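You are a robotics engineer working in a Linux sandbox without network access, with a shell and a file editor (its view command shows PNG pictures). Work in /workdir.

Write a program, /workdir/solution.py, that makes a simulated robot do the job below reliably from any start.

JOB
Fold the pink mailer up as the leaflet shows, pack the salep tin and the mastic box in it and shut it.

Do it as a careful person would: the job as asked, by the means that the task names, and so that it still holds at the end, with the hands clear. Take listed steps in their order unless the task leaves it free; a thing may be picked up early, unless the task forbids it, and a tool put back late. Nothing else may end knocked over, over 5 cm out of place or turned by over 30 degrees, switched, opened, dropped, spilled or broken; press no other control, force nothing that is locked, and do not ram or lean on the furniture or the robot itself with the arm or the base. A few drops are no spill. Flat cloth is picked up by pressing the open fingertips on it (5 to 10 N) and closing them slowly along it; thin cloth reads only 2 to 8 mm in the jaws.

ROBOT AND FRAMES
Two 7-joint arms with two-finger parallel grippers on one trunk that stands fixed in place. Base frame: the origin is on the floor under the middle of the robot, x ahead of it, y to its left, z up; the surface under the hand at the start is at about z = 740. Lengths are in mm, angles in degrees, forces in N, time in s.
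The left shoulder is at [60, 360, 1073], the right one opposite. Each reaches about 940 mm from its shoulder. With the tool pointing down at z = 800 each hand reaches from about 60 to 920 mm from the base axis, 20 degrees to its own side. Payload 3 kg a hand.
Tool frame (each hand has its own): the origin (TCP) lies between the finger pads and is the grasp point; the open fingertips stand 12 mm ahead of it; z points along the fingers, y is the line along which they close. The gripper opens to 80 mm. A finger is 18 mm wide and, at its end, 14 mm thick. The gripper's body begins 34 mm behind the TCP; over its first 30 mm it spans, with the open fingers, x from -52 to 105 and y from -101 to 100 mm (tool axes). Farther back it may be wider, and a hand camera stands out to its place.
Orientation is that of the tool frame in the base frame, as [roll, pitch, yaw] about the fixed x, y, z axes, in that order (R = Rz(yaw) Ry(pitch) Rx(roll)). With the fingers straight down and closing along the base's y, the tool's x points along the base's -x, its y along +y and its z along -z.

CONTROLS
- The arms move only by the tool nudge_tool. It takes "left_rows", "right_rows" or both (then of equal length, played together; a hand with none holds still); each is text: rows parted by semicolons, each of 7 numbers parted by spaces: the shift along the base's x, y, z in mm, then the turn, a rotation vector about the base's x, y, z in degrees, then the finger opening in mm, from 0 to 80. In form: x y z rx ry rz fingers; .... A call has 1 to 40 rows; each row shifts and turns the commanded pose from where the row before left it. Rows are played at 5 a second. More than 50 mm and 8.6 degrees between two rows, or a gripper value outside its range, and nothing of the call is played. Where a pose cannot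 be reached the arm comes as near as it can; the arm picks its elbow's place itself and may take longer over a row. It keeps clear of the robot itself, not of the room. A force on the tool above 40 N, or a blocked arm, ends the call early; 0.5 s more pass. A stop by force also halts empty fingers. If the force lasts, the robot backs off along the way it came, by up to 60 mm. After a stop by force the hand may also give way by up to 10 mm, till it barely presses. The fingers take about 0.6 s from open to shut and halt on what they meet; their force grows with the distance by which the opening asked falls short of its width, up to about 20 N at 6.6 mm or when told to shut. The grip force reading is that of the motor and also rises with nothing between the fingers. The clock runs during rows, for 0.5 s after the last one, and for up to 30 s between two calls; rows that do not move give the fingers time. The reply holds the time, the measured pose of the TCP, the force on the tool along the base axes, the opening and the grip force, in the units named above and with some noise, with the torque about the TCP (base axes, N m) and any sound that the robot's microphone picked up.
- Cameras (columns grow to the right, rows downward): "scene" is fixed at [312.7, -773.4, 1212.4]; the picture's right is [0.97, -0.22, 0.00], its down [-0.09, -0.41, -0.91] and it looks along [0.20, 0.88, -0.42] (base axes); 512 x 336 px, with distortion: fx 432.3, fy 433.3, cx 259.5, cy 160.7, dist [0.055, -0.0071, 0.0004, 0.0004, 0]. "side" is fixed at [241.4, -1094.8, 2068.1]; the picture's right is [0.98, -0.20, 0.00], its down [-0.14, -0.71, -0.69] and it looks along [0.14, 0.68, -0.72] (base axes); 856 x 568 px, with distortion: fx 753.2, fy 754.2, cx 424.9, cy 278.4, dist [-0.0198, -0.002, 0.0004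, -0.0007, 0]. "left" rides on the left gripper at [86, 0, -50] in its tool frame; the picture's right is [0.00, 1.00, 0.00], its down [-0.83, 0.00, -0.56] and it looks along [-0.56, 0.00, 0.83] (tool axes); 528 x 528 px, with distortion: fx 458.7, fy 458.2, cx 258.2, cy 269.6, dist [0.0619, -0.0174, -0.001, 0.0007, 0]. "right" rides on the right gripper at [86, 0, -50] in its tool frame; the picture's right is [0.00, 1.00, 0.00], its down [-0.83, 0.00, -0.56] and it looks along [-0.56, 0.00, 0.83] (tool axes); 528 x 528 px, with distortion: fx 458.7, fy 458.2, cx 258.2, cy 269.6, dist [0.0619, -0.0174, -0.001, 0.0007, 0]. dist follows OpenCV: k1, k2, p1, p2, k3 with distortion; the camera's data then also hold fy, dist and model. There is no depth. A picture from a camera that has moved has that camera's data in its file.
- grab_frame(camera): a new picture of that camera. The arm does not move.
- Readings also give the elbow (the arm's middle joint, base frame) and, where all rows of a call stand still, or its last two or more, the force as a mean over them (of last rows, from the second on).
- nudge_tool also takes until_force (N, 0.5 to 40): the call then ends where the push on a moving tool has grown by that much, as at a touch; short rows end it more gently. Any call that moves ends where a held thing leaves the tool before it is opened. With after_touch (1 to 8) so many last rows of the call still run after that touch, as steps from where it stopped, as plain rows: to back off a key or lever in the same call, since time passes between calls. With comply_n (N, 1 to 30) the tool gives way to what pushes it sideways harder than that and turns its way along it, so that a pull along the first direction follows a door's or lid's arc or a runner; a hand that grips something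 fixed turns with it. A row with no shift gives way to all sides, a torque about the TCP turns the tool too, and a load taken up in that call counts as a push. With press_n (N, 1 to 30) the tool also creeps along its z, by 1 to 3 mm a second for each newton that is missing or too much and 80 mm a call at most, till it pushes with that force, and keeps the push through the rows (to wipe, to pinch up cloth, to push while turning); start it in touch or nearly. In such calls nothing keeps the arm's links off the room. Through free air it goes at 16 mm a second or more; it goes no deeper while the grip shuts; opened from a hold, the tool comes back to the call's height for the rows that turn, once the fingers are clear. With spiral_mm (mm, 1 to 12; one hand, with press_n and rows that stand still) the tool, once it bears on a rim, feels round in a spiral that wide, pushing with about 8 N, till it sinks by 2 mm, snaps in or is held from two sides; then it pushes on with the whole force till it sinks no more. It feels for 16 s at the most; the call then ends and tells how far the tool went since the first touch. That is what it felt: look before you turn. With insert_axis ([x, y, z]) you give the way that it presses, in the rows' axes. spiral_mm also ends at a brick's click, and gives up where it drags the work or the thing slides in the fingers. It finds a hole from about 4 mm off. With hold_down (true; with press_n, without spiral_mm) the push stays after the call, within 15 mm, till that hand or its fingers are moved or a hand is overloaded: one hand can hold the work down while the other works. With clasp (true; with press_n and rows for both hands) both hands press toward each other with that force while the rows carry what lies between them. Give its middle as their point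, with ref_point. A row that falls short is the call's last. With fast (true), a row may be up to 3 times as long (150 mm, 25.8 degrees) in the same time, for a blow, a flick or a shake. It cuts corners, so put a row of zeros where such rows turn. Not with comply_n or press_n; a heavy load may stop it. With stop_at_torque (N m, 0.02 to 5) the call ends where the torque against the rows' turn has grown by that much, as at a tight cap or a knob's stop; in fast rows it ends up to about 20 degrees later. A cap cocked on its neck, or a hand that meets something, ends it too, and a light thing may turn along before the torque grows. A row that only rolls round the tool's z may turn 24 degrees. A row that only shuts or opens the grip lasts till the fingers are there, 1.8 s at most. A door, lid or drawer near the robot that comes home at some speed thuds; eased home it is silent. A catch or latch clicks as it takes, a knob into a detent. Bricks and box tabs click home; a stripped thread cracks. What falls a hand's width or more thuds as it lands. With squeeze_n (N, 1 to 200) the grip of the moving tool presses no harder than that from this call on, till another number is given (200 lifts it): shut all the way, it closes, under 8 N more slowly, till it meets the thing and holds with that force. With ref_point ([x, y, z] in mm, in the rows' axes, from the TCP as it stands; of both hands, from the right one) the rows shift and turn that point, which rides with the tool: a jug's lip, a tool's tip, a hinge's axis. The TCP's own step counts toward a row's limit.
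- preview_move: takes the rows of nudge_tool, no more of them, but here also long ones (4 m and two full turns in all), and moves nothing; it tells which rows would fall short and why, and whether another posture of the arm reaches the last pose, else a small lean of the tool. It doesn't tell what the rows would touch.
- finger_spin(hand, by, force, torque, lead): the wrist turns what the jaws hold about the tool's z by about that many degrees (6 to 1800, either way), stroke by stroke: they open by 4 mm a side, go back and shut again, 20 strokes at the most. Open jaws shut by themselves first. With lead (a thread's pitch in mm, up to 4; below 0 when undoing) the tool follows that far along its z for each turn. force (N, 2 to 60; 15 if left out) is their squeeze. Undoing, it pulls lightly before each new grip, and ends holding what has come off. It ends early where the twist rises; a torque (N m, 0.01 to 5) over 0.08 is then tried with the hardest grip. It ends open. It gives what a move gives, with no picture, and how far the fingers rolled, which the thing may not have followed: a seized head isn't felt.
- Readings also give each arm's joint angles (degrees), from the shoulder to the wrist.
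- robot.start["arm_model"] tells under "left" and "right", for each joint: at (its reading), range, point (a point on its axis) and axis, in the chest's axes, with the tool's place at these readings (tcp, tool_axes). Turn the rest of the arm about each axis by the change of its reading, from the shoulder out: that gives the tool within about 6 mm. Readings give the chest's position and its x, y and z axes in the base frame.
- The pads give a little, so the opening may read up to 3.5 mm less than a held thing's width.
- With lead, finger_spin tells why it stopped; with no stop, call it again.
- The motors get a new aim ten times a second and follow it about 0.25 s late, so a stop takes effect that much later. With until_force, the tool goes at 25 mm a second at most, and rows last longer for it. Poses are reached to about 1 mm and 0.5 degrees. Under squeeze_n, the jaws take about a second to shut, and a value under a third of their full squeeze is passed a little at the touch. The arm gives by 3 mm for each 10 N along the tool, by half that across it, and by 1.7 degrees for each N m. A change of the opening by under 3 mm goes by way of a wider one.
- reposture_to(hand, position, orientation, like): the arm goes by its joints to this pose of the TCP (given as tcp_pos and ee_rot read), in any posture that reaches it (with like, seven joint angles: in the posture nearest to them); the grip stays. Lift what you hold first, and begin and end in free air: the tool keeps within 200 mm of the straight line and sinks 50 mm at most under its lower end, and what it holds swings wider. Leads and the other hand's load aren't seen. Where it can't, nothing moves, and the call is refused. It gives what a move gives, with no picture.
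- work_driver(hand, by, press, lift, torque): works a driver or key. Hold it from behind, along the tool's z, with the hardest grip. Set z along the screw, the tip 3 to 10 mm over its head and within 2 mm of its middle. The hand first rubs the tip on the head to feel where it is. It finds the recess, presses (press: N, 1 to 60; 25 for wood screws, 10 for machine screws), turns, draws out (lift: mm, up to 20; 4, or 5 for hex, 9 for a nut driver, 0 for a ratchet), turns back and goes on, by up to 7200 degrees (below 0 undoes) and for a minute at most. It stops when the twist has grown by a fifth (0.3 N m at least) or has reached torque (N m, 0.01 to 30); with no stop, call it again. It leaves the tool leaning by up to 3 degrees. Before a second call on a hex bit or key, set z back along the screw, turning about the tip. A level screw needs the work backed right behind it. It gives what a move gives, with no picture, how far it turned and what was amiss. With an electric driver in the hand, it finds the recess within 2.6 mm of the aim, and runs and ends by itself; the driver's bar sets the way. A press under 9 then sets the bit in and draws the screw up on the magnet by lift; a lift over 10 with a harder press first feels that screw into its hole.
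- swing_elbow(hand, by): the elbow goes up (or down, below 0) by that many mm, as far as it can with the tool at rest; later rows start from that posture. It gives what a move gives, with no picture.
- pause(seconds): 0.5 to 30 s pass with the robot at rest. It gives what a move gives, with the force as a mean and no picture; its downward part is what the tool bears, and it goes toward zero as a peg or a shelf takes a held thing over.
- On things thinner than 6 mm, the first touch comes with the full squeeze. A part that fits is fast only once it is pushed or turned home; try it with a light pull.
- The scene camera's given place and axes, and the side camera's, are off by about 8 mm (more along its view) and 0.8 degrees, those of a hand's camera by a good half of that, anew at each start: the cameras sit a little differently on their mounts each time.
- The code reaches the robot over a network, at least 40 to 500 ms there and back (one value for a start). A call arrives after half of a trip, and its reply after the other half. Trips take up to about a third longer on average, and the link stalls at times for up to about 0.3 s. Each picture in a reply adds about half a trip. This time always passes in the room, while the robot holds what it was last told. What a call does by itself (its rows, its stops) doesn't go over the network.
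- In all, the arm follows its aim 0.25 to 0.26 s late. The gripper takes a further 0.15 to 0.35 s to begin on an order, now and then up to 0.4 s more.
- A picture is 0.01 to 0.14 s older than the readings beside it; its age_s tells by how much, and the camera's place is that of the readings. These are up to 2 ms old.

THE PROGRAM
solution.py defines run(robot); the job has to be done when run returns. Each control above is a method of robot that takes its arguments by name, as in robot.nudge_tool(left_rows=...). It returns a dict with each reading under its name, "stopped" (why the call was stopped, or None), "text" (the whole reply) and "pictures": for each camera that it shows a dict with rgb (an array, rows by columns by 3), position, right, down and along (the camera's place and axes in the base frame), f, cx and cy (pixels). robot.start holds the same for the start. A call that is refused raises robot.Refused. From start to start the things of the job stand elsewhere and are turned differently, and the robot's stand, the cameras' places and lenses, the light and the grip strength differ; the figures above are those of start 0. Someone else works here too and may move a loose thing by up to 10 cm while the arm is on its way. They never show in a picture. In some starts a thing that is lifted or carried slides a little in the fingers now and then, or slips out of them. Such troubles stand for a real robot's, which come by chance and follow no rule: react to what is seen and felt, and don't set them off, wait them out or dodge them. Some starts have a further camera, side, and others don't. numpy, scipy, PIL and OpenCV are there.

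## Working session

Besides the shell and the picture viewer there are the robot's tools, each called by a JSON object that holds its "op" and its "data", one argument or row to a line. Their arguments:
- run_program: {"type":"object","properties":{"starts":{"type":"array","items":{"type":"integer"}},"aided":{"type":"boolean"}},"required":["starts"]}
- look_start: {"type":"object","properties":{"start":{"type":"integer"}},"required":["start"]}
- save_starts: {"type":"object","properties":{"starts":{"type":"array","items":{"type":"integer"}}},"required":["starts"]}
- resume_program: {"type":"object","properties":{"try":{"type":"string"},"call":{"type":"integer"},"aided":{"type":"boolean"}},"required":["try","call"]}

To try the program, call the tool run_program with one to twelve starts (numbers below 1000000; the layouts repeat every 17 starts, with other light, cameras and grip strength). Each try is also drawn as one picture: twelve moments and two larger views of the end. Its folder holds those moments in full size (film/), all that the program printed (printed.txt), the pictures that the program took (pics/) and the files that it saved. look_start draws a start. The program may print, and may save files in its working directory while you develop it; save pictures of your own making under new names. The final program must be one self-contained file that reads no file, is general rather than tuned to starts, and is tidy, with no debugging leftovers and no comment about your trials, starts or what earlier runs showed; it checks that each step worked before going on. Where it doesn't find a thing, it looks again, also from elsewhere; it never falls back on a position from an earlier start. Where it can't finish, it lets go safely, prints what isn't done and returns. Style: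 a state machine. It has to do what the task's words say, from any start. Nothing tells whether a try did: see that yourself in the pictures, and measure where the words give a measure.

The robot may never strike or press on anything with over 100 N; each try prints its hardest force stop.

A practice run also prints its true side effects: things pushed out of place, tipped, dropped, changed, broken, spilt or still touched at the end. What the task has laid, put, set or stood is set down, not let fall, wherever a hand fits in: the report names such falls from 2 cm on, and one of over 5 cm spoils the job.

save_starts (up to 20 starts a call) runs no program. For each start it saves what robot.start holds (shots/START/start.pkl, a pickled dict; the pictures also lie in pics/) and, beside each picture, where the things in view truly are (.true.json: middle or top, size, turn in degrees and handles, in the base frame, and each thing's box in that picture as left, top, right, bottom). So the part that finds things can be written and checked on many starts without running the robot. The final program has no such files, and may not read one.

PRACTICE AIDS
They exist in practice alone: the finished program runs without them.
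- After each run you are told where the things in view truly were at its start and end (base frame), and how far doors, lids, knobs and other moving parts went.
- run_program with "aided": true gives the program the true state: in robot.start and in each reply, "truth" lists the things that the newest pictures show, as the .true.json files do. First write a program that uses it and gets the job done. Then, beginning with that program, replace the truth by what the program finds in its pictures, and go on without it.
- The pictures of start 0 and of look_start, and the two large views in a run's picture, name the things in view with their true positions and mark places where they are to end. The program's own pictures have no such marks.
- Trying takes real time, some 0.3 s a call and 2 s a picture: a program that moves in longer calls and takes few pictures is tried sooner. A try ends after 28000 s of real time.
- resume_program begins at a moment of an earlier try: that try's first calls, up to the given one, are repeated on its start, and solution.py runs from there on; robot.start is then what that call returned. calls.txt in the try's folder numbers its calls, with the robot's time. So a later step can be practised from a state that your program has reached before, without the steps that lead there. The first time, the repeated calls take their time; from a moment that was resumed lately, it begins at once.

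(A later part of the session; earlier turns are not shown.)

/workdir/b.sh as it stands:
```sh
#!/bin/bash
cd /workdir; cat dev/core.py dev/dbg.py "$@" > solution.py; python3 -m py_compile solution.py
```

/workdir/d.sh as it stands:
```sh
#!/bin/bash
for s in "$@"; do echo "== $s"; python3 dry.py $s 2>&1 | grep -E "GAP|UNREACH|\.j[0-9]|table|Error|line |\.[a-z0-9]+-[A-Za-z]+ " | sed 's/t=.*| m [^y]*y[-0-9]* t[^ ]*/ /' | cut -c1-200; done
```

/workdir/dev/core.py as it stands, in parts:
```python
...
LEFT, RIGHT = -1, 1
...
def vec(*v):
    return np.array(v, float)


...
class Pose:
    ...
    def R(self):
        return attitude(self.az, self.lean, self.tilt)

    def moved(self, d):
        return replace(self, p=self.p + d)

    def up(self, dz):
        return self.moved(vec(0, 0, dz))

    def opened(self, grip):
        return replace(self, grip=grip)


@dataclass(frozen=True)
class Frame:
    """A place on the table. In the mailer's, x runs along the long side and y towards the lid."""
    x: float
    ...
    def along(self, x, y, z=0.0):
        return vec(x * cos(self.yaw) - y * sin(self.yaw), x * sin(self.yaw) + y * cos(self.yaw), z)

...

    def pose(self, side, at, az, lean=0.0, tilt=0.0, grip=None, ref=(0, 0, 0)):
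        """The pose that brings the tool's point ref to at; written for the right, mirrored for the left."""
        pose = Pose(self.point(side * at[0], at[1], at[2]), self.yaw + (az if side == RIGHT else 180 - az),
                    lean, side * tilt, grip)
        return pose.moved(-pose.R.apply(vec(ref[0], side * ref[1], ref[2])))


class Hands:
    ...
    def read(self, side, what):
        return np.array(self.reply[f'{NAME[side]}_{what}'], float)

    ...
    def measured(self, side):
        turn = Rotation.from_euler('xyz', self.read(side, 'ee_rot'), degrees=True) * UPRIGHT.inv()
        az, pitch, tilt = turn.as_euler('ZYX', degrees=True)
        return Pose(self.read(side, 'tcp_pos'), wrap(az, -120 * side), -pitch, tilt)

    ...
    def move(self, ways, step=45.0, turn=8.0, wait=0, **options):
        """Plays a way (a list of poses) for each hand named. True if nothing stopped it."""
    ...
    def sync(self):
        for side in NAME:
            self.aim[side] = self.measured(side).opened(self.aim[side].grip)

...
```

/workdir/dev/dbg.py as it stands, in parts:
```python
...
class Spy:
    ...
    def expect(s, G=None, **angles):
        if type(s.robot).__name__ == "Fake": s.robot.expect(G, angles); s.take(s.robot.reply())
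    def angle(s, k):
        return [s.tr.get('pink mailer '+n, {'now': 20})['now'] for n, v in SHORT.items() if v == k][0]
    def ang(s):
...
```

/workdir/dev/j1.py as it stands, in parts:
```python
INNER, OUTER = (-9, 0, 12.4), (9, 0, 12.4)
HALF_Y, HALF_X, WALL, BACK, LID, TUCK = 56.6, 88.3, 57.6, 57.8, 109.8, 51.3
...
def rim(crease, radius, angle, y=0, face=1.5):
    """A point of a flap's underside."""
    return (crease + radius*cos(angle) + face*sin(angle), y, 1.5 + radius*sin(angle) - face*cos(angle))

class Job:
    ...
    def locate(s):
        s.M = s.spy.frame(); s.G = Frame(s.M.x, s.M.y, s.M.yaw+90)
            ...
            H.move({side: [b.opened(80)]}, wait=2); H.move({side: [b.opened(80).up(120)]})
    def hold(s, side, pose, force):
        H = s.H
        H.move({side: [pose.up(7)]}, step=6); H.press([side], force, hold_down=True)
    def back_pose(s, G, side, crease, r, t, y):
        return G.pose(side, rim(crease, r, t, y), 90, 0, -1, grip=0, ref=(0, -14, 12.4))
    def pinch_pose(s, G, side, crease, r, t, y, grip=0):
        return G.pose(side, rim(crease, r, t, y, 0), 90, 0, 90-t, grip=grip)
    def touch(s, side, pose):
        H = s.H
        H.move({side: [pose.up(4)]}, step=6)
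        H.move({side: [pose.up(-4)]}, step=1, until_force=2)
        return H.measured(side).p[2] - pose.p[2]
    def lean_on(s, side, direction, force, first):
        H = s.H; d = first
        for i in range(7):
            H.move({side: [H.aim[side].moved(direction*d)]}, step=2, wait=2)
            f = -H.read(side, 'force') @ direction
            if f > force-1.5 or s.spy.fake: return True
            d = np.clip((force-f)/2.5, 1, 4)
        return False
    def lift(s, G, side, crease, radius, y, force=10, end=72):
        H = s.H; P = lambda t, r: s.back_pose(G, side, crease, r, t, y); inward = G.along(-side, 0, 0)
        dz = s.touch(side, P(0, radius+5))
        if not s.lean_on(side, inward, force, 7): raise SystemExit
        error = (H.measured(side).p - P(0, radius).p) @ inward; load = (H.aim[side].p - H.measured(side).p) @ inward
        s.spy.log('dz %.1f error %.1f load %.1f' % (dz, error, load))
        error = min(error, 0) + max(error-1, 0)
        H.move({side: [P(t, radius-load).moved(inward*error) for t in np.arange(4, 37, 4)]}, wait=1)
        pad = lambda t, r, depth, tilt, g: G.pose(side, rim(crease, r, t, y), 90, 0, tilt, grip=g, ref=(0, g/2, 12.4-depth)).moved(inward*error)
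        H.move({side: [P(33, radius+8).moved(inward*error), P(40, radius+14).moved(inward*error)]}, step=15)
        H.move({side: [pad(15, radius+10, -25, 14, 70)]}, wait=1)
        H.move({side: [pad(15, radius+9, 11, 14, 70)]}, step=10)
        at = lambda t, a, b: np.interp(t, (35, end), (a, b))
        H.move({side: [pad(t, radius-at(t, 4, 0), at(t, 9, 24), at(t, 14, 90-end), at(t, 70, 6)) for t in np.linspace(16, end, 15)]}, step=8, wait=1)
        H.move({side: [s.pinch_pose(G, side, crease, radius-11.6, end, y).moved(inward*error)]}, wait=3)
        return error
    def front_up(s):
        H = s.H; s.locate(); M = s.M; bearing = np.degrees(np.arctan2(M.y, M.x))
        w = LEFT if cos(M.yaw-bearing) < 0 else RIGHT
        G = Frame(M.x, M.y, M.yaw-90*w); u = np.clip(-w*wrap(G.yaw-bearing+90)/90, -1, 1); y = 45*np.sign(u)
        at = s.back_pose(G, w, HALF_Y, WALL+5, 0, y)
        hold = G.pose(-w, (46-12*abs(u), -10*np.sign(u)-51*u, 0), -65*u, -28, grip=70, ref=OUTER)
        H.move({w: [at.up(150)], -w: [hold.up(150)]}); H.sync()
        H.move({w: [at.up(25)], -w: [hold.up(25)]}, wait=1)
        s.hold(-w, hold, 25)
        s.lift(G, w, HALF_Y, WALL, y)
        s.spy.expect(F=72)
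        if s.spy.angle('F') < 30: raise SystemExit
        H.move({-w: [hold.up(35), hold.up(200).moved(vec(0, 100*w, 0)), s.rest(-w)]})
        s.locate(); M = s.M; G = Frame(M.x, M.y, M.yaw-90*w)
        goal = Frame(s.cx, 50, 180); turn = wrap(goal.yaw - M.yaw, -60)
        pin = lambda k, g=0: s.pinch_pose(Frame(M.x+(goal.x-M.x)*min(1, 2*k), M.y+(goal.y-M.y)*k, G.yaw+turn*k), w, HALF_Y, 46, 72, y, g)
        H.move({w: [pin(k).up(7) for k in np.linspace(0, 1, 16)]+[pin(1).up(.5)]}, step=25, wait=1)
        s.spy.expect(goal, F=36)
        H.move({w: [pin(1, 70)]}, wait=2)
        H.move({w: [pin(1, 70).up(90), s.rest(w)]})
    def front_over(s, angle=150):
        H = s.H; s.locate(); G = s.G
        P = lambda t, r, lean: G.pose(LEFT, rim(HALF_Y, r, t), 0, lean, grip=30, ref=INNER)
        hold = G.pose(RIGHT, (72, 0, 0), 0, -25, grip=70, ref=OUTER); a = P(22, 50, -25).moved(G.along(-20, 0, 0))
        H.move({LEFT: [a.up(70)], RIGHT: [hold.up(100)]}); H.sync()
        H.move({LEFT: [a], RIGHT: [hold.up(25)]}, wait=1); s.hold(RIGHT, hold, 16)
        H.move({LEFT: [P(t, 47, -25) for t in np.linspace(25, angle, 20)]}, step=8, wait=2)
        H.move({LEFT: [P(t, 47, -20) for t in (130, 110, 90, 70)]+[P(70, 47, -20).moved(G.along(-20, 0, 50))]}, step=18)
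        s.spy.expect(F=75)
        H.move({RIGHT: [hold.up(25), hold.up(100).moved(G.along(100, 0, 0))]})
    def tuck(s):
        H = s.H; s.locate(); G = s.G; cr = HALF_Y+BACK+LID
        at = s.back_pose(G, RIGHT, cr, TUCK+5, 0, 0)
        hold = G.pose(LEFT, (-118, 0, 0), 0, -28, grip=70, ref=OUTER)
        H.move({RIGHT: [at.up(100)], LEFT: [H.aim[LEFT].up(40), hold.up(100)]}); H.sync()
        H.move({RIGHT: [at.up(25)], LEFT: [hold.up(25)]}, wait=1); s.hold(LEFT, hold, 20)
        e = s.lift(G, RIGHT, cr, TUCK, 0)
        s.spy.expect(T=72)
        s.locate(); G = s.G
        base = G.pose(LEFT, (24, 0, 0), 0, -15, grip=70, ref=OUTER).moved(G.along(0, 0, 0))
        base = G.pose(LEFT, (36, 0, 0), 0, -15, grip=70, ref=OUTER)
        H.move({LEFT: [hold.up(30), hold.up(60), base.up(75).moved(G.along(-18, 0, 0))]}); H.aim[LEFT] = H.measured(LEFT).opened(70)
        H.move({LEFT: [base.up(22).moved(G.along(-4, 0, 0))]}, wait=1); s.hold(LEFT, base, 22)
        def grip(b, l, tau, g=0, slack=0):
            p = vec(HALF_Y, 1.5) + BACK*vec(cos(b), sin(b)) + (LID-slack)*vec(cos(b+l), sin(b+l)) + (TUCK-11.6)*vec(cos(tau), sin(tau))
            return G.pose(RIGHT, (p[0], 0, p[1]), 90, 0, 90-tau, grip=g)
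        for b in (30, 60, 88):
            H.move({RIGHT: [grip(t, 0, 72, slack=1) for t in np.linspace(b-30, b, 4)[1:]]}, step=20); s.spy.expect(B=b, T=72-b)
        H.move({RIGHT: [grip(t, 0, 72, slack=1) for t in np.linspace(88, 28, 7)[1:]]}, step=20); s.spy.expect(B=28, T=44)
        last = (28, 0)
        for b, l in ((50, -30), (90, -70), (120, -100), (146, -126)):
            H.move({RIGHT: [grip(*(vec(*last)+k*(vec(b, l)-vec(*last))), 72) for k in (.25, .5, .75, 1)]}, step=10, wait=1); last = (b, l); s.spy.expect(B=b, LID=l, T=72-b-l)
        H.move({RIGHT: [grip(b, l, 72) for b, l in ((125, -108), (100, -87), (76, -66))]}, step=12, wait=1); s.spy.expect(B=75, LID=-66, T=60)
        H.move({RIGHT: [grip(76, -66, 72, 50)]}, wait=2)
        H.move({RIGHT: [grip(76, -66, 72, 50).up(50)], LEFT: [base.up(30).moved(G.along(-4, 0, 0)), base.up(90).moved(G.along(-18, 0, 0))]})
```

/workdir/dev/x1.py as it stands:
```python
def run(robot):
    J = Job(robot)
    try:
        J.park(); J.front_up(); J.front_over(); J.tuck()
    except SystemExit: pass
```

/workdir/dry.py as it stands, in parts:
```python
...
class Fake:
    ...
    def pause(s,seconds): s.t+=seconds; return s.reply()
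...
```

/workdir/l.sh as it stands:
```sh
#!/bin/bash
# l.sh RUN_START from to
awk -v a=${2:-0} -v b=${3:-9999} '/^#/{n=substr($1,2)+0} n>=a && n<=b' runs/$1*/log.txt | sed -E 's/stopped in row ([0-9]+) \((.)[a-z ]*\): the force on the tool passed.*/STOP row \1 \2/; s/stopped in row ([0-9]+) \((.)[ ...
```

```bash
cd /workdir; python3 - <<'EOF'
s = open('dev/j1.py').read()
a = s.index('    def hold(s'); b = s.index('    def back_pose')
s = s[:a] + '''    def bear(s, side, push, tries=9):
        H = s.H
        for i in range(tries):
            miss = push + H.read(side, 'force')
            if np.linalg.norm(miss) < 1.5+.05*np.linalg.norm(push) or s.spy.fake: return True
            d = miss*.35
            if not H.move({side: [H.aim[side].moved(d*min(1, 4/np.linalg.norm(d)))]}, step=1.5, wait=3): return False
        return False
    def hold(s, side, pose, force, sideways=vec(0, 0, 0)):
        H = s.H
        H.move({side: [pose.up(8), pose.up(1)]}, step=4, wait=3)
        return s.bear(side, vec(0, 0, -force)+sideways)
''' + s[b:]
a = s.index('    def lean_on'); b = s.index('    def lift(s')
s = s[:a] + s[b:]
s = s.replace('''        dz = s.touch(side, P(0, radius+5))
        if not s.lean_on(side, inward, force, 7): raise SystemExit
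''', '''        dz = s.touch(side, P(0, radius+5)); s.hold(-side, hold, 18, -2*inward)
        H.move({side: [H.aim[side].moved(inward*5)]}, step=2, wait=3)
        if not s.bear(side, inward*force + vec(0, 0, -.5)): raise SystemExit
''').replace("def lift(s, G, side, crease, radius, y, force=10, end=72)", "def lift(s, G, side, crease, radius, y, hold, force=9, end=72)")
s = s.replace("        s.hold(-w, hold, 25)\n", "").replace("s.lift(G, w, HALF_Y, WALL, y)", "s.lift(G, w, HALF_Y, WALL, y, hold)")
s = s.replace("y = 45*np.sign(u)", "y = 35*np.sign(u)+10*u").replace("(46-12*abs(u), -10*np.sign(u)-51*u, 0)", "(28, -22*np.sign(u)-39*u, 0)")
s = s.replace("; s.hold(LEFT, hold, 20)", "").replace("s.lift(G, RIGHT, cr, TUCK, 0)", "s.lift(G, RIGHT, cr, TUCK, 28, hold)").replace("TUCK+5, 0, 0)", "TUCK+5, 0, 28)").replace("(-118, 0, 0), 0, -28", "(-140, -28, 0), 0, -28")
s = s.replace("(p[0], 0, p[1])", "(p[0], 28, p[1])").replace("; H.aim[LEFT] = H.measured(LEFT).opened(70)", "").replace("s.hold(LEFT, base, 22)", "s.hold(LEFT, base, 18)")
s = s.replace("pad(15, radius+10, -25, 14, 70)", "pad(15, radius+10, -25, 14, 50)").replace("pad(15, radius+9, 11, 14, 70)", "pad(15, radius+9, 11, 14, 50)").replace("at(t, 70, 6)", "at(t, 50, 6)")
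s = s.replace("H.move({w: [pin(1, 70)]}, wait=2)", "H.move({w: [pin(1, 70).moved(Frame(0, 0, G.yaw+turn).along(0, 0, 0))]}, wait=2)")
open('dev/j1.py','w').write(s)
EOF
cat > dev/x3.py <<'EOF'
def run(robot):
    J = Job(robot); H = J.H; spy = J.spy
    J.front_up(); J.tuck()
    J.locate(); G = J.G
    P = lambda t, r, lean=-25: G.pose(LEFT, rim(HALF_Y, r, t), 0, lean, grip=30, ref=INNER)
    hold = G.pose(RIGHT, (72, 0, 0), 0, -25, grip=70, ref=OUTER); a = P(22, 50).moved(G.along(-20, 0, 0))
EOF
cat > dev/x3.py <<'EOF'
def run(robot):
    J = Job(robot); H = J.H; spy = J.spy
    J.front_up()
    J.locate(); G = J.G
    P = lambda t, r, lean=-25: G.pose(LEFT, rim(HALF_Y, r, t), 0, lean, grip=30, ref=INNER)
    hold = G.pose(RIGHT, (80, 0, 0), 0, -25, grip=70, ref=OUTER); a = P(22, 50).moved(G.along(-20, 0, 0))
    H.move({LEFT: [a.up(70)], RIGHT: [hold.up(100)]}); H.sync()
    H.move({LEFT: [a], RIGHT: [hold.up(25)]}, wait=1); J.hold(RIGHT, hold, 16)
    back = lambda: H.move({LEFT: [P(t, 48) for t in (130, 110, 90, 70, 60)]}, step=18, wait=2)
    def over(a0, a1): H.move({LEFT: [P(t, 48) for t in np.linspace(a0, a1, 15)]}, step=8, wait=2)
    over(25, 144); back()
    over(60, 144); spy.pause(seconds=30); back(); spy.pause(seconds=30)
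    for i in range(3): over(60, 144); back()
    over(60, 144)
    for i in range(7):
        if not H.move({LEFT: [H.aim[LEFT].up(-3)]}, step=1, wait=2) or np.linalg.norm(H.read(LEFT, 'force')) > 30: break
    back()
    H.move({LEFT: [P(60, 47).moved(G.along(-20, 0, 50))], RIGHT: [hold.up(25), hold.up(100).moved(G.along(100, 0, 0))]}); spy.expect(F=75)
    J.tuck()
EOF
./b.sh dev/j1.py dev/x1.py; ./d.sh $(seq 0 16); ./b.sh dev/j1.py dev/x3.py; ./d.sh 15
```

```text
== 0
#7 front_up:261   l.j4=172@11
#8 front_up:262   l.j4=172@0
#9 touch:235   l.j4=169@0
#11 hold:227   r.cam-table 9@6
#14 lift:248   l.j4=170@1
#15 lift:249   l.j4=171@2
#16 lift:250   l.j4=171@0
== 1
#11 hold:227   r.cam-table 9@6
== 2
#5 hold:227   r.cam-table 9@6
#11 lift:252   GAP 19 l.slab/r.block@0
== 3
#17 hold:227   r.cam-table 9@6
== 4
#17 hold:227   l.cam-table 9@6
== 5
#17 hold:227   r.cam-table 9@6
== 6
#11 hold:227   r.cam-table 9@6
#17 lift:252   l.j7=-205@16
#18 lift:253   l.j7=-205@3
== 7
#11 hold:227   r.cam-table 9@6
== 8
#11 hold:227   l.cam-table 9@6
#17 lift:252   GAP 19 r.slab/l.block@0
== 9
#11 hold:227   l.cam-table 9@6
== 10
#11 hold:227   r.cam-table 9@6
== 11
#11 hold:227   l.cam-table 9@6
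== 12
#7 front_up:261   r.j4=170@9
#8 front_up:262   r.j4=170@0
#11 hold:227   l.cam-table 9@6
== 13
#11 hold:227   r.cam-table 9@6
== 14
#17 hold:227   l.cam-table 9@6
#23 lift:252   r.j7=-205@16
#24 lift:253   r.j7=-205@3
== 15
#17 hold:227   r.cam-table 9@6
== 16
#17 hold:227   r.cam-table 9@6
== 15
#5 hold:227   r.cam-table 9@6
```

```bash
cd /workdir; sed -i 's/H.move({side: \[pose.up(8), pose.up(1)\]}, step=4, wait=3)/H.move({side: [pose.up(17), pose.up(10), pose.up(6), pose.up(4), pose.up(2)]}, step=8, wait=3)/' dev/j1.py; ./b.sh dev/j1.py dev/x3.py
```

```text
(no output)
```

{"op": "run_program", "data": {
  "starts": [15],
  "aided": true
}}

```text
start 15: the program ran to its end; ended at 209 s after 69 calls; force stops 1, the hardest at 40 N; side effects: parcel lid is still touched; picture: runs/034_start15/film.png
truly, at the start (base frame, mm): pink mailer middle [599.0, 77.0, 741.0], turned 180.0 degrees; salep tin middle [537.0, 322.0, 748.0], turned 17.0 degrees; pink mailer inside top [599.0, 73.0, 743.0], turned 180.0 degrees; mastic box middle [590.0, -238.0, 748.0], turned 162.0 degrees; pink mailer tuck flap middle [598.0, -173.0, 741.0], turned to -0.0 degrees (shut 90.0, open 0.0); pink mailer lid middle [598.0, -93.0, 741.0], turned to -0.0 degrees (shut 90.0, open 0.0); pink mailer right lid wing middle [500.0, -93.0, 741.0], turned to 0.0 degrees (shut 90.0, open 0.0); pink mailer back wall middle [599.0, -9.0, 741.0], turned to -0.0 degrees (shut 90.0, open 0.0); pink mailer left lid wing middle [697.0, -94.0, 741.0], turned to 0.0 degrees (shut 90.0, open 0.0); pink mailer right front ear middle [489.0, 161.0, 741.0], turned to -0.0 degrees (shut 90.0, open 0.0); pink mailer right back ear middle [489.0, -7.0, 741.0], turned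 to 0.0 degrees (shut 90.0, open 0.0); pink mailer front wall middle [599.0, 162.0, 741.0], turned to 0.0 degrees (shut 90.0, open 0.0); pink mailer left back ear middle [709.0, -8.0, 741.0], turned to 0.0 degrees (shut 90.0, open 0.0); pink mailer right outer wall middle [482.0, 77.0, 741.0], turned to -0.0 degrees (shut 90.0, open 0.0); pink mailer right wall top middle [449.0, 77.0, 741.0], turned to 0.0 degrees (shut 90.0, open 0.0); pink mailer right inner wall middle [417.0, 77.0, 741.0], turned to 0.0 degrees (shut 90.0, open 0.0)
truly, at the end (base frame, mm): pink mailer middle [543.0, 31.0, 742.0], turned -180.0 degrees; salep tin middle [537.0, 322.0, 748.0], turned 17.0 degrees; pink mailer inside top [543.0, 27.0, 743.0], turned -180.0 degrees; mastic box middle [595.0, -270.0, 748.0], turned -180.0 degrees; pink mailer tuck flap middle [545.0, -219.0, 741.0], turned to 0.0 degrees (shut 90.0, open 0.0); pink mailer lid middle [544.0, -138.0, 741.0], turned to 0.1 degrees (shut 90.0, open 0.0); pink mailer back wall middle [543.0, -55.0, 741.0], turned to -0.0 degrees (shut 90.0, open 0.0); pink mailer right lid wing middle [446.0, -140.0, 742.0], turned to 0.2 degrees (shut 90.0, open 0.0); pink mailer right back ear middle [434.0, -54.0, 742.0], turned to 0.6 degrees (shut 90.0, open 0.0); pink mailer left lid wing middle [642.0, -139.0, 742.0], turned to 0.1 degrees (shut 90.0, open 0.0); pink mailer left back ear middle [653.0, -52.0, 742.0], turned to 0.2 degrees (shut 90.0, open 0.0); pink mailer right outer wall middle [425.0, 30.0, 742.0], turned to 0.0 degrees (shut 90.0, open 0.0); pink mailer right wall top middle [393.0, 30.0, 742.0], turned to -0.0 degrees (shut 90.0, open 0.0); pink mailer front wall middle [542.0, 87.0, 770.0], turned to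 90.4 degrees (shut 90.0, open 0.0); pink mailer left outer wall middle [660.0, 32.0, 742.0], turned to 0.1 degrees (shut 90.0, open 0.0); pink mailer right inner wall middle [361.0, 30.0, 742.0], turned to -0.0 degrees (shut 90.0, open 0.0)
truly, parts that move: pink mailer tuck flap turns from 90 (shut) to 0 (open) degrees: -0 at the start, -0 to -0 on the way, 0 at the end; pink mailer lid turns from 90 (shut) to 0 (open) degrees: -0 at the start, -0 to 0.3 on the way, 0.1 at the end; pink mailer right lid wing turns from 90 (shut) to 0 (open) degrees: 0 at the start, 0 to 0.2 on the way, 0.2 at the end; pink mailer back wall turns from 90 (shut) to 0 (open) degrees: -0 at the start, -0 to 3.6 on the way, -0 at the end; pink mailer left lid wing turns from 90 (shut) to 0 (open) degrees: 0 at the start, 0 to 0.1 on the way, 0.1 at the end; pink mailer right front ear turns from 90 (shut) to 0 (open) degrees: -0 at the start, -49.9 to -0 on the way, -22.1 at the end; pink mailer right back ear turns from 90 (shut) to 0 (open) degrees: 0 at the start, 0 to 0.6 on the way, 0.6 at the end; pink mailer front wall turns from 90 (shut) to 0 (open) degrees: 0 at the start, 0 to 154.8 on the way, 90.4 at the end
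```

```bash
cd /workdir; ./l.sh 034_start15 5 199 | grep -v -E "hold|touch|park|bear"
```

```text
9 lift L[36.1 -127.8 12.7] f[-0.5 -0.3 -0.3] g0 | m 599 77 y180 
dz -0.2 error 1.5 load 3.3
13 lift L[36.3 -118.5 44.2] f[2.4 -7.3 -1.2] g0 | F=33 | m 599 76 y-180 
14 lift L[36.2 -126.8 59.1] f[-0.6 0.4 0.2] g0 | F=11 | m 599 76 y-180 
15 lift L[35.9 -107.7 60.1] f[-0.1 0.7 0.6] g49 | F=11 | m 599 76 y-180 
16 lift L[36.2 -97.2 25.4] f[-0.1 0.0 -0.9] g49 | F=11 | m 599 76 y-180 
17 lift L[34.7 -92.6 44.5] f[1.7 -2.4 0.0] g25 | F=32 B=4 | m 601 67 745 y-178 t4 STOP row 12 r
18 lift L[34.1 -86.2 49.7] f[-0.1 1.1 4.7] g4 | F=58 | m 600 60 y-179 
19 front_up R[120.6 390.9 208.0] f[-0.1 -0.1 0.3] g70 | F=59 | m 599 61 y-180 
20 front_up L[33.7 -76.3 54.3] f[3.6 -4.7 19.3] g2 | F=69 | m 542 45 y-180 
21 front_up L[33.2 -87.6 46.4] f[0.7 0.7 0.2] g69 | F=38 | m 542 33 y-179 
22 front_up L[57.9 -298.4 202.3] f[0.3 -1.0 -0.4] g69 | F=38 | m 542 33 y-179 
23 run L[-0.2 -136.7 97.7] f[-1.0 -0.1 0.0] g29.8 R[-2.9 79.5 123.8] f[-0.1 0.4 0.2] g70 | F=38 | m 542 33 y-179 
24 run L[-0.4 -136.6 26.1] f[0.6 -0.4 1.0] g29.8 R[0.1 77.7 41.0] f[0.3 0.2 -0.2] g70 | F=38 | m 542 33 y-179 
30 over L[-0.3 -38.5 40.5] f[0.9 -11.9 2.7] g29 | F=140 B=3 lfe=-6 rfe=-6 | m 543 30 744 y-180 t3 
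31 run L[1.4 -95.9 50.1] f[-0.9 0.7 -0.9] g30 | F=72 | m 543 31 y-180 
32 over L[0.0 -34.7 40.3] f[1.2 -5.6 4.6] g30 | F=139 lfe=-5 rfe=-5 | m 543 31 y-180 
33 run | F=140 lfe=-8 rfe=-8 | m 543 31 y-180 
34 run L[0.7 -96.7 49.9] f[0.5 0.5 -0.5] g29 | F=83 | m 543 31 y-180 
35 run | F=83 | m 543 31 y-180 
36 over L[-0.3 -34.9 41.0] f[1.9 -4.1 5.6] g29 | F=139 lfe=-5 rfe=-5 | m 543 31 y-180 
37 run L[0.5 -96.3 49.9] f[1.2 0.1 0.7] g29 | F=83 | m 543 31 y-180 
38 over L[-0.2 -34.3 41.6] f[0.8 -1.5 7.1] g30 | F=139 lfe=-5 rfe=-5 | m 543 31 y-180 
39 run L[0.7 -96.6 50.5] f[-0.9 0.6 -0.2] g29 | F=83 | m 543 31 y-180 
40 over L[-0.7 -34.4 40.9] f[2.0 -3.9 5.7] g30 | F=139 lfe=-5 rfe=-5 | m 543 31 y-180 
41 run L[0.1 -96.7 50.1] f[0.5 -0.4 -0.1] g29 | F=83 | m 543 31 y-180 
42 over L[-1.2 -35.0 41.8] f[-0.1 -2.2 5.2] g29 | F=138 lfe=-4 rfe=-4 | m 543 31 y-180 
43 run L[-1.3 -33.5 39.9] f[0.8 -0.8 10.5] g30 | F=141 lfe=-9 rfe=-9 | m 543 31 y-180 
44 run L[-1.3 -32.6 38.3] f[0.3 1.0 12.1] g30 | F=143 lfe=-14 rfe=-14 | m 543 31 y-180 
45 run L[-1.4 -31.9 36.8] f[1.7 1.7 15.0] g30 | F=145 lfe=-18 rfe=-18 | m 543 31 y-180 
46 run L[-1.5 -31.6 34.3] f[2.6 1.6 18.5] g30 | F=148 lfe=-24 rfe=-24 | m 543 31 y-180 
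47 run L[-1.7 -31.4 32.9] f[1.0 3.3 20.4] g30 | F=149 lfe=-29 rfe=-29 | m 543 31 y-180 
48 run L[-1.7 -30.6 31.3] f[2.4 4.6 24.9] g30 | F=152 lfe=-37 rfe=-37 | m 543 31 y-180 
49 run L[-1.7 -29.8 29.2] f[4.1 5.8 25.9] g30 | F=155 lfe=-50 rfe=-50 | m 543 31 y-180 
50 run L[0.0 -96.7 50.5] f[-1.6 0.7 -0.6] g29 | F=90 lfe=-22 rfe=-22 | m 543 31 y-180 
51 run L[-0.9 -115.4 99.9] f[-0.5 -0.1 0.1] g29.7 R[2.0 175.1 114.5] f[0.6 0.1 -0.5] g70 | F=90 lfe=-22 rfe=-22 | m 543 31 y-180 
52 tuck L[25.3 143.0 115.0] f[-0.0 -0.2 0.2] g69.8 R[-26.4 293.6 112.2] f[-0.3 0.0 -0.1] g0 | F=90 rfe=-22 | m 543 31 y-180 
53 tuck L[27.7 141.9 40.4] f[-0.5 -0.3 -0.2] g69.8 R[-28.5 293.3 37.5] f[-0.1 0.5 0.0] g0 | F=90 | m 543 31 y-180 
60 lift R[-28.3 288.3 29.4] f[1.2 1.0 2.6] g0 | F=90 | m 543 31 y-180 
```

```bash
cd /workdir; ./l.sh 034_start15 54 199; ./l.sh 034_start15 3 12
```

```text
54 touch R[-28.8 293.0 28.9] f[9.4 2.8 29.7] g0 | F=90 | m 543 31 y-180 
55 touch R[-29.0 293.0 29.2] f[0.3 0.2 4.8] g0 | F=90 | m 543 31 y-180 touch 2
56 hold L[27.6 141.8 18.1] f[-0.1 0.3 1.7] g69 | F=90 | m 543 31 y-180 
57 bear L[27.6 141.8 17.9] f[1.3 -3.6 9.6] g69 | F=90 | m 543 31 y-180 
58 bear L[27.6 141.8 17.8] f[1.2 -1.1 15.1] g69 | F=90 | m 543 31 y-180 
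59 bear L[27.6 141.8 17.8] f[1.5 -2.6 16.7] g69 | F=90 | m 543 31 y-180 
60 lift R[-28.3 288.3 29.4] f[1.2 1.0 2.6] g0 | F=90 | m 543 31 y-180 
61 bear R[-27.4 286.0 29.5] f[0.3 -0.4 -0.7] g0 | F=90 | m 543 31 y-180 
62 bear R[-27.9 282.8 29.6] f[0.2 0.2 0.3] g0 | F=90 | m 543 31 y-180 
63 bear R[-27.6 280.1 29.3] f[0.1 -0.0 0.7] g0 | F=90 | m 543 31 y-180 
64 bear R[-28.0 275.9 29.2] f[0.7 0.3 1.5] g0 | F=90 | m 543 31 y-180 
65 bear R[-27.5 273.2 29.6] f[-1.1 0.5 0.0] g0 | F=90 | m 543 31 y-180 
66 bear R[-27.8 270.0 29.6] f[0.3 -0.2 -0.7] g0 | F=90 | m 543 31 y-180 
67 bear R[-27.8 267.1 29.0] f[-0.6 0.9 1.5] g0 | F=90 | m 543 31 y-180 
68 bear R[-27.9 264.0 29.4] f[0.8 0.6 3.6] g0 | F=90 | m 543 31 y-180 
69 bear R[-27.3 261.0 29.9] f[-0.3 -0.6 0.6] g0 | F=90 | m 543 31 y-180 
3 touch L[35.6 -132.8 16.9] f[0.5 0.5 -0.3] g0 | m 599 77 y180 
4 touch L[35.8 -132.9 12.4] f[-0.1 -0.3 1.0] g0 | m 599 77 y180 touch 6
5 hold R[-23.9 25.1 18.2] f[0.9 -0.1 3.4] g70 | m 599 77 y180 
6 bear R[-23.9 25.1 18.0] f[3.6 1.2 10.4] g70 | m 599 77 y180 
7 bear R[-23.9 25.1 17.9] f[1.0 3.5 13.7] g70 | m 599 77 y180 
8 bear R[-23.9 25.1 17.9] f[0.9 1.6 16.6] g70 | m 599 77 y180 
9 lift L[36.1 -127.8 12.7] f[-0.5 -0.3 -0.3] g0 | m 599 77 y180 
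10 bear L[35.6 -127.3 12.9] f[-0.7 -4.6 2.3] g0 | m 599 77 y180 
11 bear L[35.6 -127.0 12.9] f[2.2 -8.6 1.8] g0 | m 599 77 y180 
12 bear L[36.4 -127.5 12.9] f[0.2 -8.9 0.8] g0 | m 599 76 y180 
dz -0.2 error 1.5 load 3.3
```

```bash
cd /workdir; python3 - <<'EOF'
s = open('dev/j1.py').read()
a = s.index("        H.move({side: [P(t, radius-load)"); b = s.index("        return error")
s = s[:a] + '''        H.move({side: [P(t, radius-load).moved(inward*error) for t in np.arange(4, 41, 4)]})
        pad = lambda t, r, depth, tilt, g: G.pose(side, rim(crease, r, t, y), 90, 0, tilt, grip=g, ref=(0, g/2, 12.4-depth)).moved(inward*error)
        H.move({side: [P(38, radius+8).moved(inward*error), P(42, radius+14).moved(inward*error), pad(12, radius+10, -28, 8, 50)]}, step=15, wait=2)
        H.move({side: [pad(12, radius+8, -5, 8, 50), pad(12, radius+6, 8.5, 8, 50)]}, step=8, wait=1)
        at = lambda t, a, b: np.interp(t, (20, end), (a, b))
        H.move({side: [pad(12, radius, 8.5, 8, 50)]+[pad(t, radius-at(t, 4, 1), 8.5, at(t, 8, 90-end), at(t, 50, 10)) for t in np.linspace(12, end, 16)]}, step=6, wait=1)
        H.move({side: [pad(end, radius, 24, 90-end, 10)]}, step=4)
        H.move({side: [s.pinch_pose(G, side, crease, radius-11.6, end, y).moved(inward*error)]}, wait=3)
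''' + s[b:]
s = s.replace("angle=150", "angle=144").replace("hold = G.pose(RIGHT, (72, 0, 0)", "hold = G.pose(RIGHT, (68, 0, 0)").replace("P(t, 47, -25) for t in np.linspace(25, angle, 20)]}, step=8, wait=2)", "P(t, 48, -25) for t in np.linspace(25, angle, 20)]}, step=8, wait=2); s.spy.pause(seconds=30); s.spy.pause(seconds=30)")
s = s.replace("(146, -126)", "(142, -122)").replace("        H.move({RIGHT: [grip(b, l, 72) for b, l in ((125, -108), (100, -87), (76, -66))]}", "        s.spy.pause(seconds=30); s.spy.pause(seconds=30)\n        H.move({RIGHT: [grip(b, l, 72) for b, l in ((125, -108), (100, -87), (86, -74))]}").replace("grip(76, -66", "grip(86, -74").replace("expect(F=75)", "expect(F=87)")
s = s.replace("base = G.pose(LEFT, (36, 0, 0), 0, -15", "base = G.pose(LEFT, (26, 0, 0), 0, -4").replace("base.up(75).moved(G.along(-18, 0, 0))", "base.up(75)").replace("base.up(22).moved(G.along(-4, 0, 0))", "base.up(22)").replace("[base.up(30).moved(G.along(-4, 0, 0)), base.up(90).moved(G.along(-18, 0, 0))]", "[base.up(90)]")
open('dev/j1.py','w').write(s)
EOF
./b.sh dev/j1.py dev/x1.py; ./d.sh 15; python3 dry.py 15 | tail -22 | sed 's/t=.*| m [^y]*y[-0-9]* t[^ ]*/ /'
```

```text
== 15
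#17 hold:227   r.cam-table 10@6
#21 lift:249   GAP 18 r.block/l.slab@5
#22 lift:251   GAP 18 r.block/l.slab@3
#4 park:215   
#5 park:216   
#6 park:216   
#7 park:213   
#8 park:213   
#9 park:214   
#10 park:215   
#11 park:216   
#12 park:216   
#13 front_up:261   
#14 front_up:262   
#15 touch:235   
#16 touch:236   
#17 hold:227   r.cam-table 10@6
#18 lift:241   
dz -4.0 error 0.0 load -0.0
#19 lift:246   
#20 lift:248   
#21 lift:249   GAP 18 r.block/l.slab@5
#22 lift:251   GAP 18 r.block/l.slab@3
#23 lift:252   
#24 lift:253   
```

```bash
cd /workdir; sed -i "s/{'now': 20}/{'now': 72}/" dev/dbg.py; ./b.sh dev/j1.py dev/x1.py; ./d.sh 15 0 1
```

```text
== 15
#17 hold:227   r.cam-table 10@6
#21 lift:249   GAP 18 r.block/l.slab@5
#22 lift:251   GAP 18 r.block/l.slab@3
#32 front_over:280   GAP -19 l.hub/r.hub@23
#35 front_over:281   GAP -22 l.hub/r.hub@0
#41 hold:227   l.cam-table 10@6
#46 lift:251   GAP -21 l.hub/r.hub@3
#54 tuck:301   GAP -20 r.slab/l.l7@5
#55 tuck:302   GAP -6 l.l7/r.slab@0
#58 tuck:305   r.slab-T 5@3
#59 tuck:305   r.slab-T 2@3
== 0
#7 front_up:261   l.j4=172@11
#8 front_up:262   l.j4=172@0
#9 touch:235   l.j4=169@0
#11 hold:227   r.cam-table 10@6
#14 lift:248   l.j4=169@3
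#20 front_up:270   l.slab-F 2@6; l.slab-lfe 4@6
#26 front_over:280   GAP -33 l.hub/r.hub@23
#29 front_over:281   GAP -36 l.hub/r.hub@0
#35 hold:227   l.cam-table 10@6
#38 lift:248   GAP -22 l.hub/r.hub@5
#39 lift:249   GAP -33 l.hub/r.hub@5
#40 lift:251   GAP -43 l.hub/r.hub@3; r.j7=-205@17
#41 lift:252   r.j7=-206@3
#42 lift:253   r.j7=-207@3
#46 tuck:301   r.j7=-205@0
#48 tuck:301   GAP -20 r.slab/l.l7@5
#49 tuck:302   GAP -6 l.l7/r.slab@0
#52 tuck:305   r.slab-T 5@3
#53 tuck:305   r.slab-T 2@3
== 1
#11 hold:227   r.cam-table 10@6
#29 front_over:281   GAP -16 l.hub/r.hub@0
#35 hold:227   l.cam-table 10@6
#40 lift:251   GAP 16 l.block/r.slab@17
#48 tuck:301   GAP -20 r.slab/l.l7@5
#49 tuck:302   GAP -6 r.slab/l.l7@0
#52 tuck:305   r.slab-T 5@3
#53 tuck:305   r.slab-T 2@3
```

```bash
cd /workdir; python3 - <<'EOF'
s = open('dev/core.py').read()
s = s.replace('''    def opened(self, grip):
        return replace(self, grip=grip)
''', '''    def opened(self, grip):
        return replace(self, grip=grip)

    def flipped(self):
        """The same places for the fingers, with the camera on the other side."""
        return replace(self, az=self.az + 180, lean=-self.lean, tilt=-self.tilt)
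''')
s = s.replace('''    def pose(self, side, at, az, lean=0.0, tilt=0.0, grip=None, ref=(0, 0, 0)):''', '''    def pose(self, side, at, az, lean=0.0, tilt=0.0, grip=None, ref=(0, 0, 0), flip=False):''')
s = s.replace('''        return pose.moved(-pose.R.apply(vec(ref[0], side * ref[1], ref[2])))''', '''        pose = pose.moved(-pose.R.apply(vec(ref[0], side * ref[1], ref[2])))
        return pose.flipped() if flip else pose''')
open('dev/core.py','w').write(s)
s = open('dev/j1.py').read()
s = s.replace("ref=(0, -14, 12.4))", "ref=(0, -14, 12.4), flip=s.flip)").replace("90, 0, 90-t, grip=grip)", "90, 0, 90-t, grip=grip, flip=s.flip)").replace("ref=(0, g/2, 12.4-depth))", "ref=(0, g/2, 12.4-depth), flip=s.flip)").replace("90, 0, 90-tau, grip=g)", "90, 0, 90-tau, grip=g, flip=True)")
s = s.replace("H = s.H; s.locate(); M = s.M; bearing", "H = s.H; s.locate(); s.flip = False; M = s.M; bearing").replace("cr = HALF_Y+BACK+LID", "cr = HALF_Y+BACK+LID; s.flip = True")
s = s.replace("(26, 0, 0), 0, -4", "(24, 0, 0), 0, -15").replace("(30, 60, 88)", "(24, 54, 84)").replace("np.linspace(b-30, b, 4)[1:]", "np.linspace(max(0, b-30), b, 4)[1:]").replace("np.linspace(88, 28, 7)", "np.linspace(84, 28, 7)")
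s = s.replace("base.up(75)]}", "base.up(75).moved(G.along(-4, 0, 0))]}")
open('dev/j1.py','w').write(s)
EOF
./b.sh dev/j1.py dev/x1.py; ./d.sh 15 0 1
```

```text
== 15
#17 hold:232   r.cam-table 10@6
#21 lift:254   GAP 18 r.block/l.slab@5
#22 lift:256   GAP 18 r.block/l.slab@3
#32 front_over:285   GAP -19 l.hub/r.hub@23
#35 front_over:286   GAP -22 l.hub/r.hub@0
#37 tuck:293   GAP -29 r.hub/l.hub@6
#41 hold:232   l.cam-table 10@6
#46 lift:256   GAP -21 l.hub/r.hub@3
#58 tuck:310   r.slab-T 5@3
#59 tuck:310   r.slab-T 2@3
== 0
#7 front_up:266   l.j4=172@11
#8 front_up:267   l.j4=172@0
#9 touch:240   l.j4=169@0
#11 hold:232   r.cam-table 10@6
#14 lift:253   l.j4=169@3
#20 front_up:275   l.slab-F 2@6; l.slab-lfe 4@6
#26 front_over:285   GAP -33 l.hub/r.hub@23
#29 front_over:286   GAP -36 l.hub/r.hub@0
#31 tuck:293   GAP -37 l.hub/r.hub@6
#35 hold:232   l.cam-table 10@6
#38 lift:253   GAP -22 l.hub/r.hub@5
#39 lift:254   GAP -33 l.hub/r.hub@5
#40 lift:256   GAP -43 l.hub/r.hub@3
#52 tuck:310   r.slab-T 5@3
#53 tuck:310   r.slab-T 2@3
== 1
#11 hold:232   r.cam-table 10@6
#29 front_over:286   GAP -16 l.hub/r.hub@0
#31 tuck:293   GAP -27 l.hub/r.hub@6
#35 hold:232   l.cam-table 10@6
#40 lift:256   GAP 16 l.block/r.slab@17
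#52 tuck:310   r.slab-T 5@3
#53 tuck:310   r.slab-T 2@3
```

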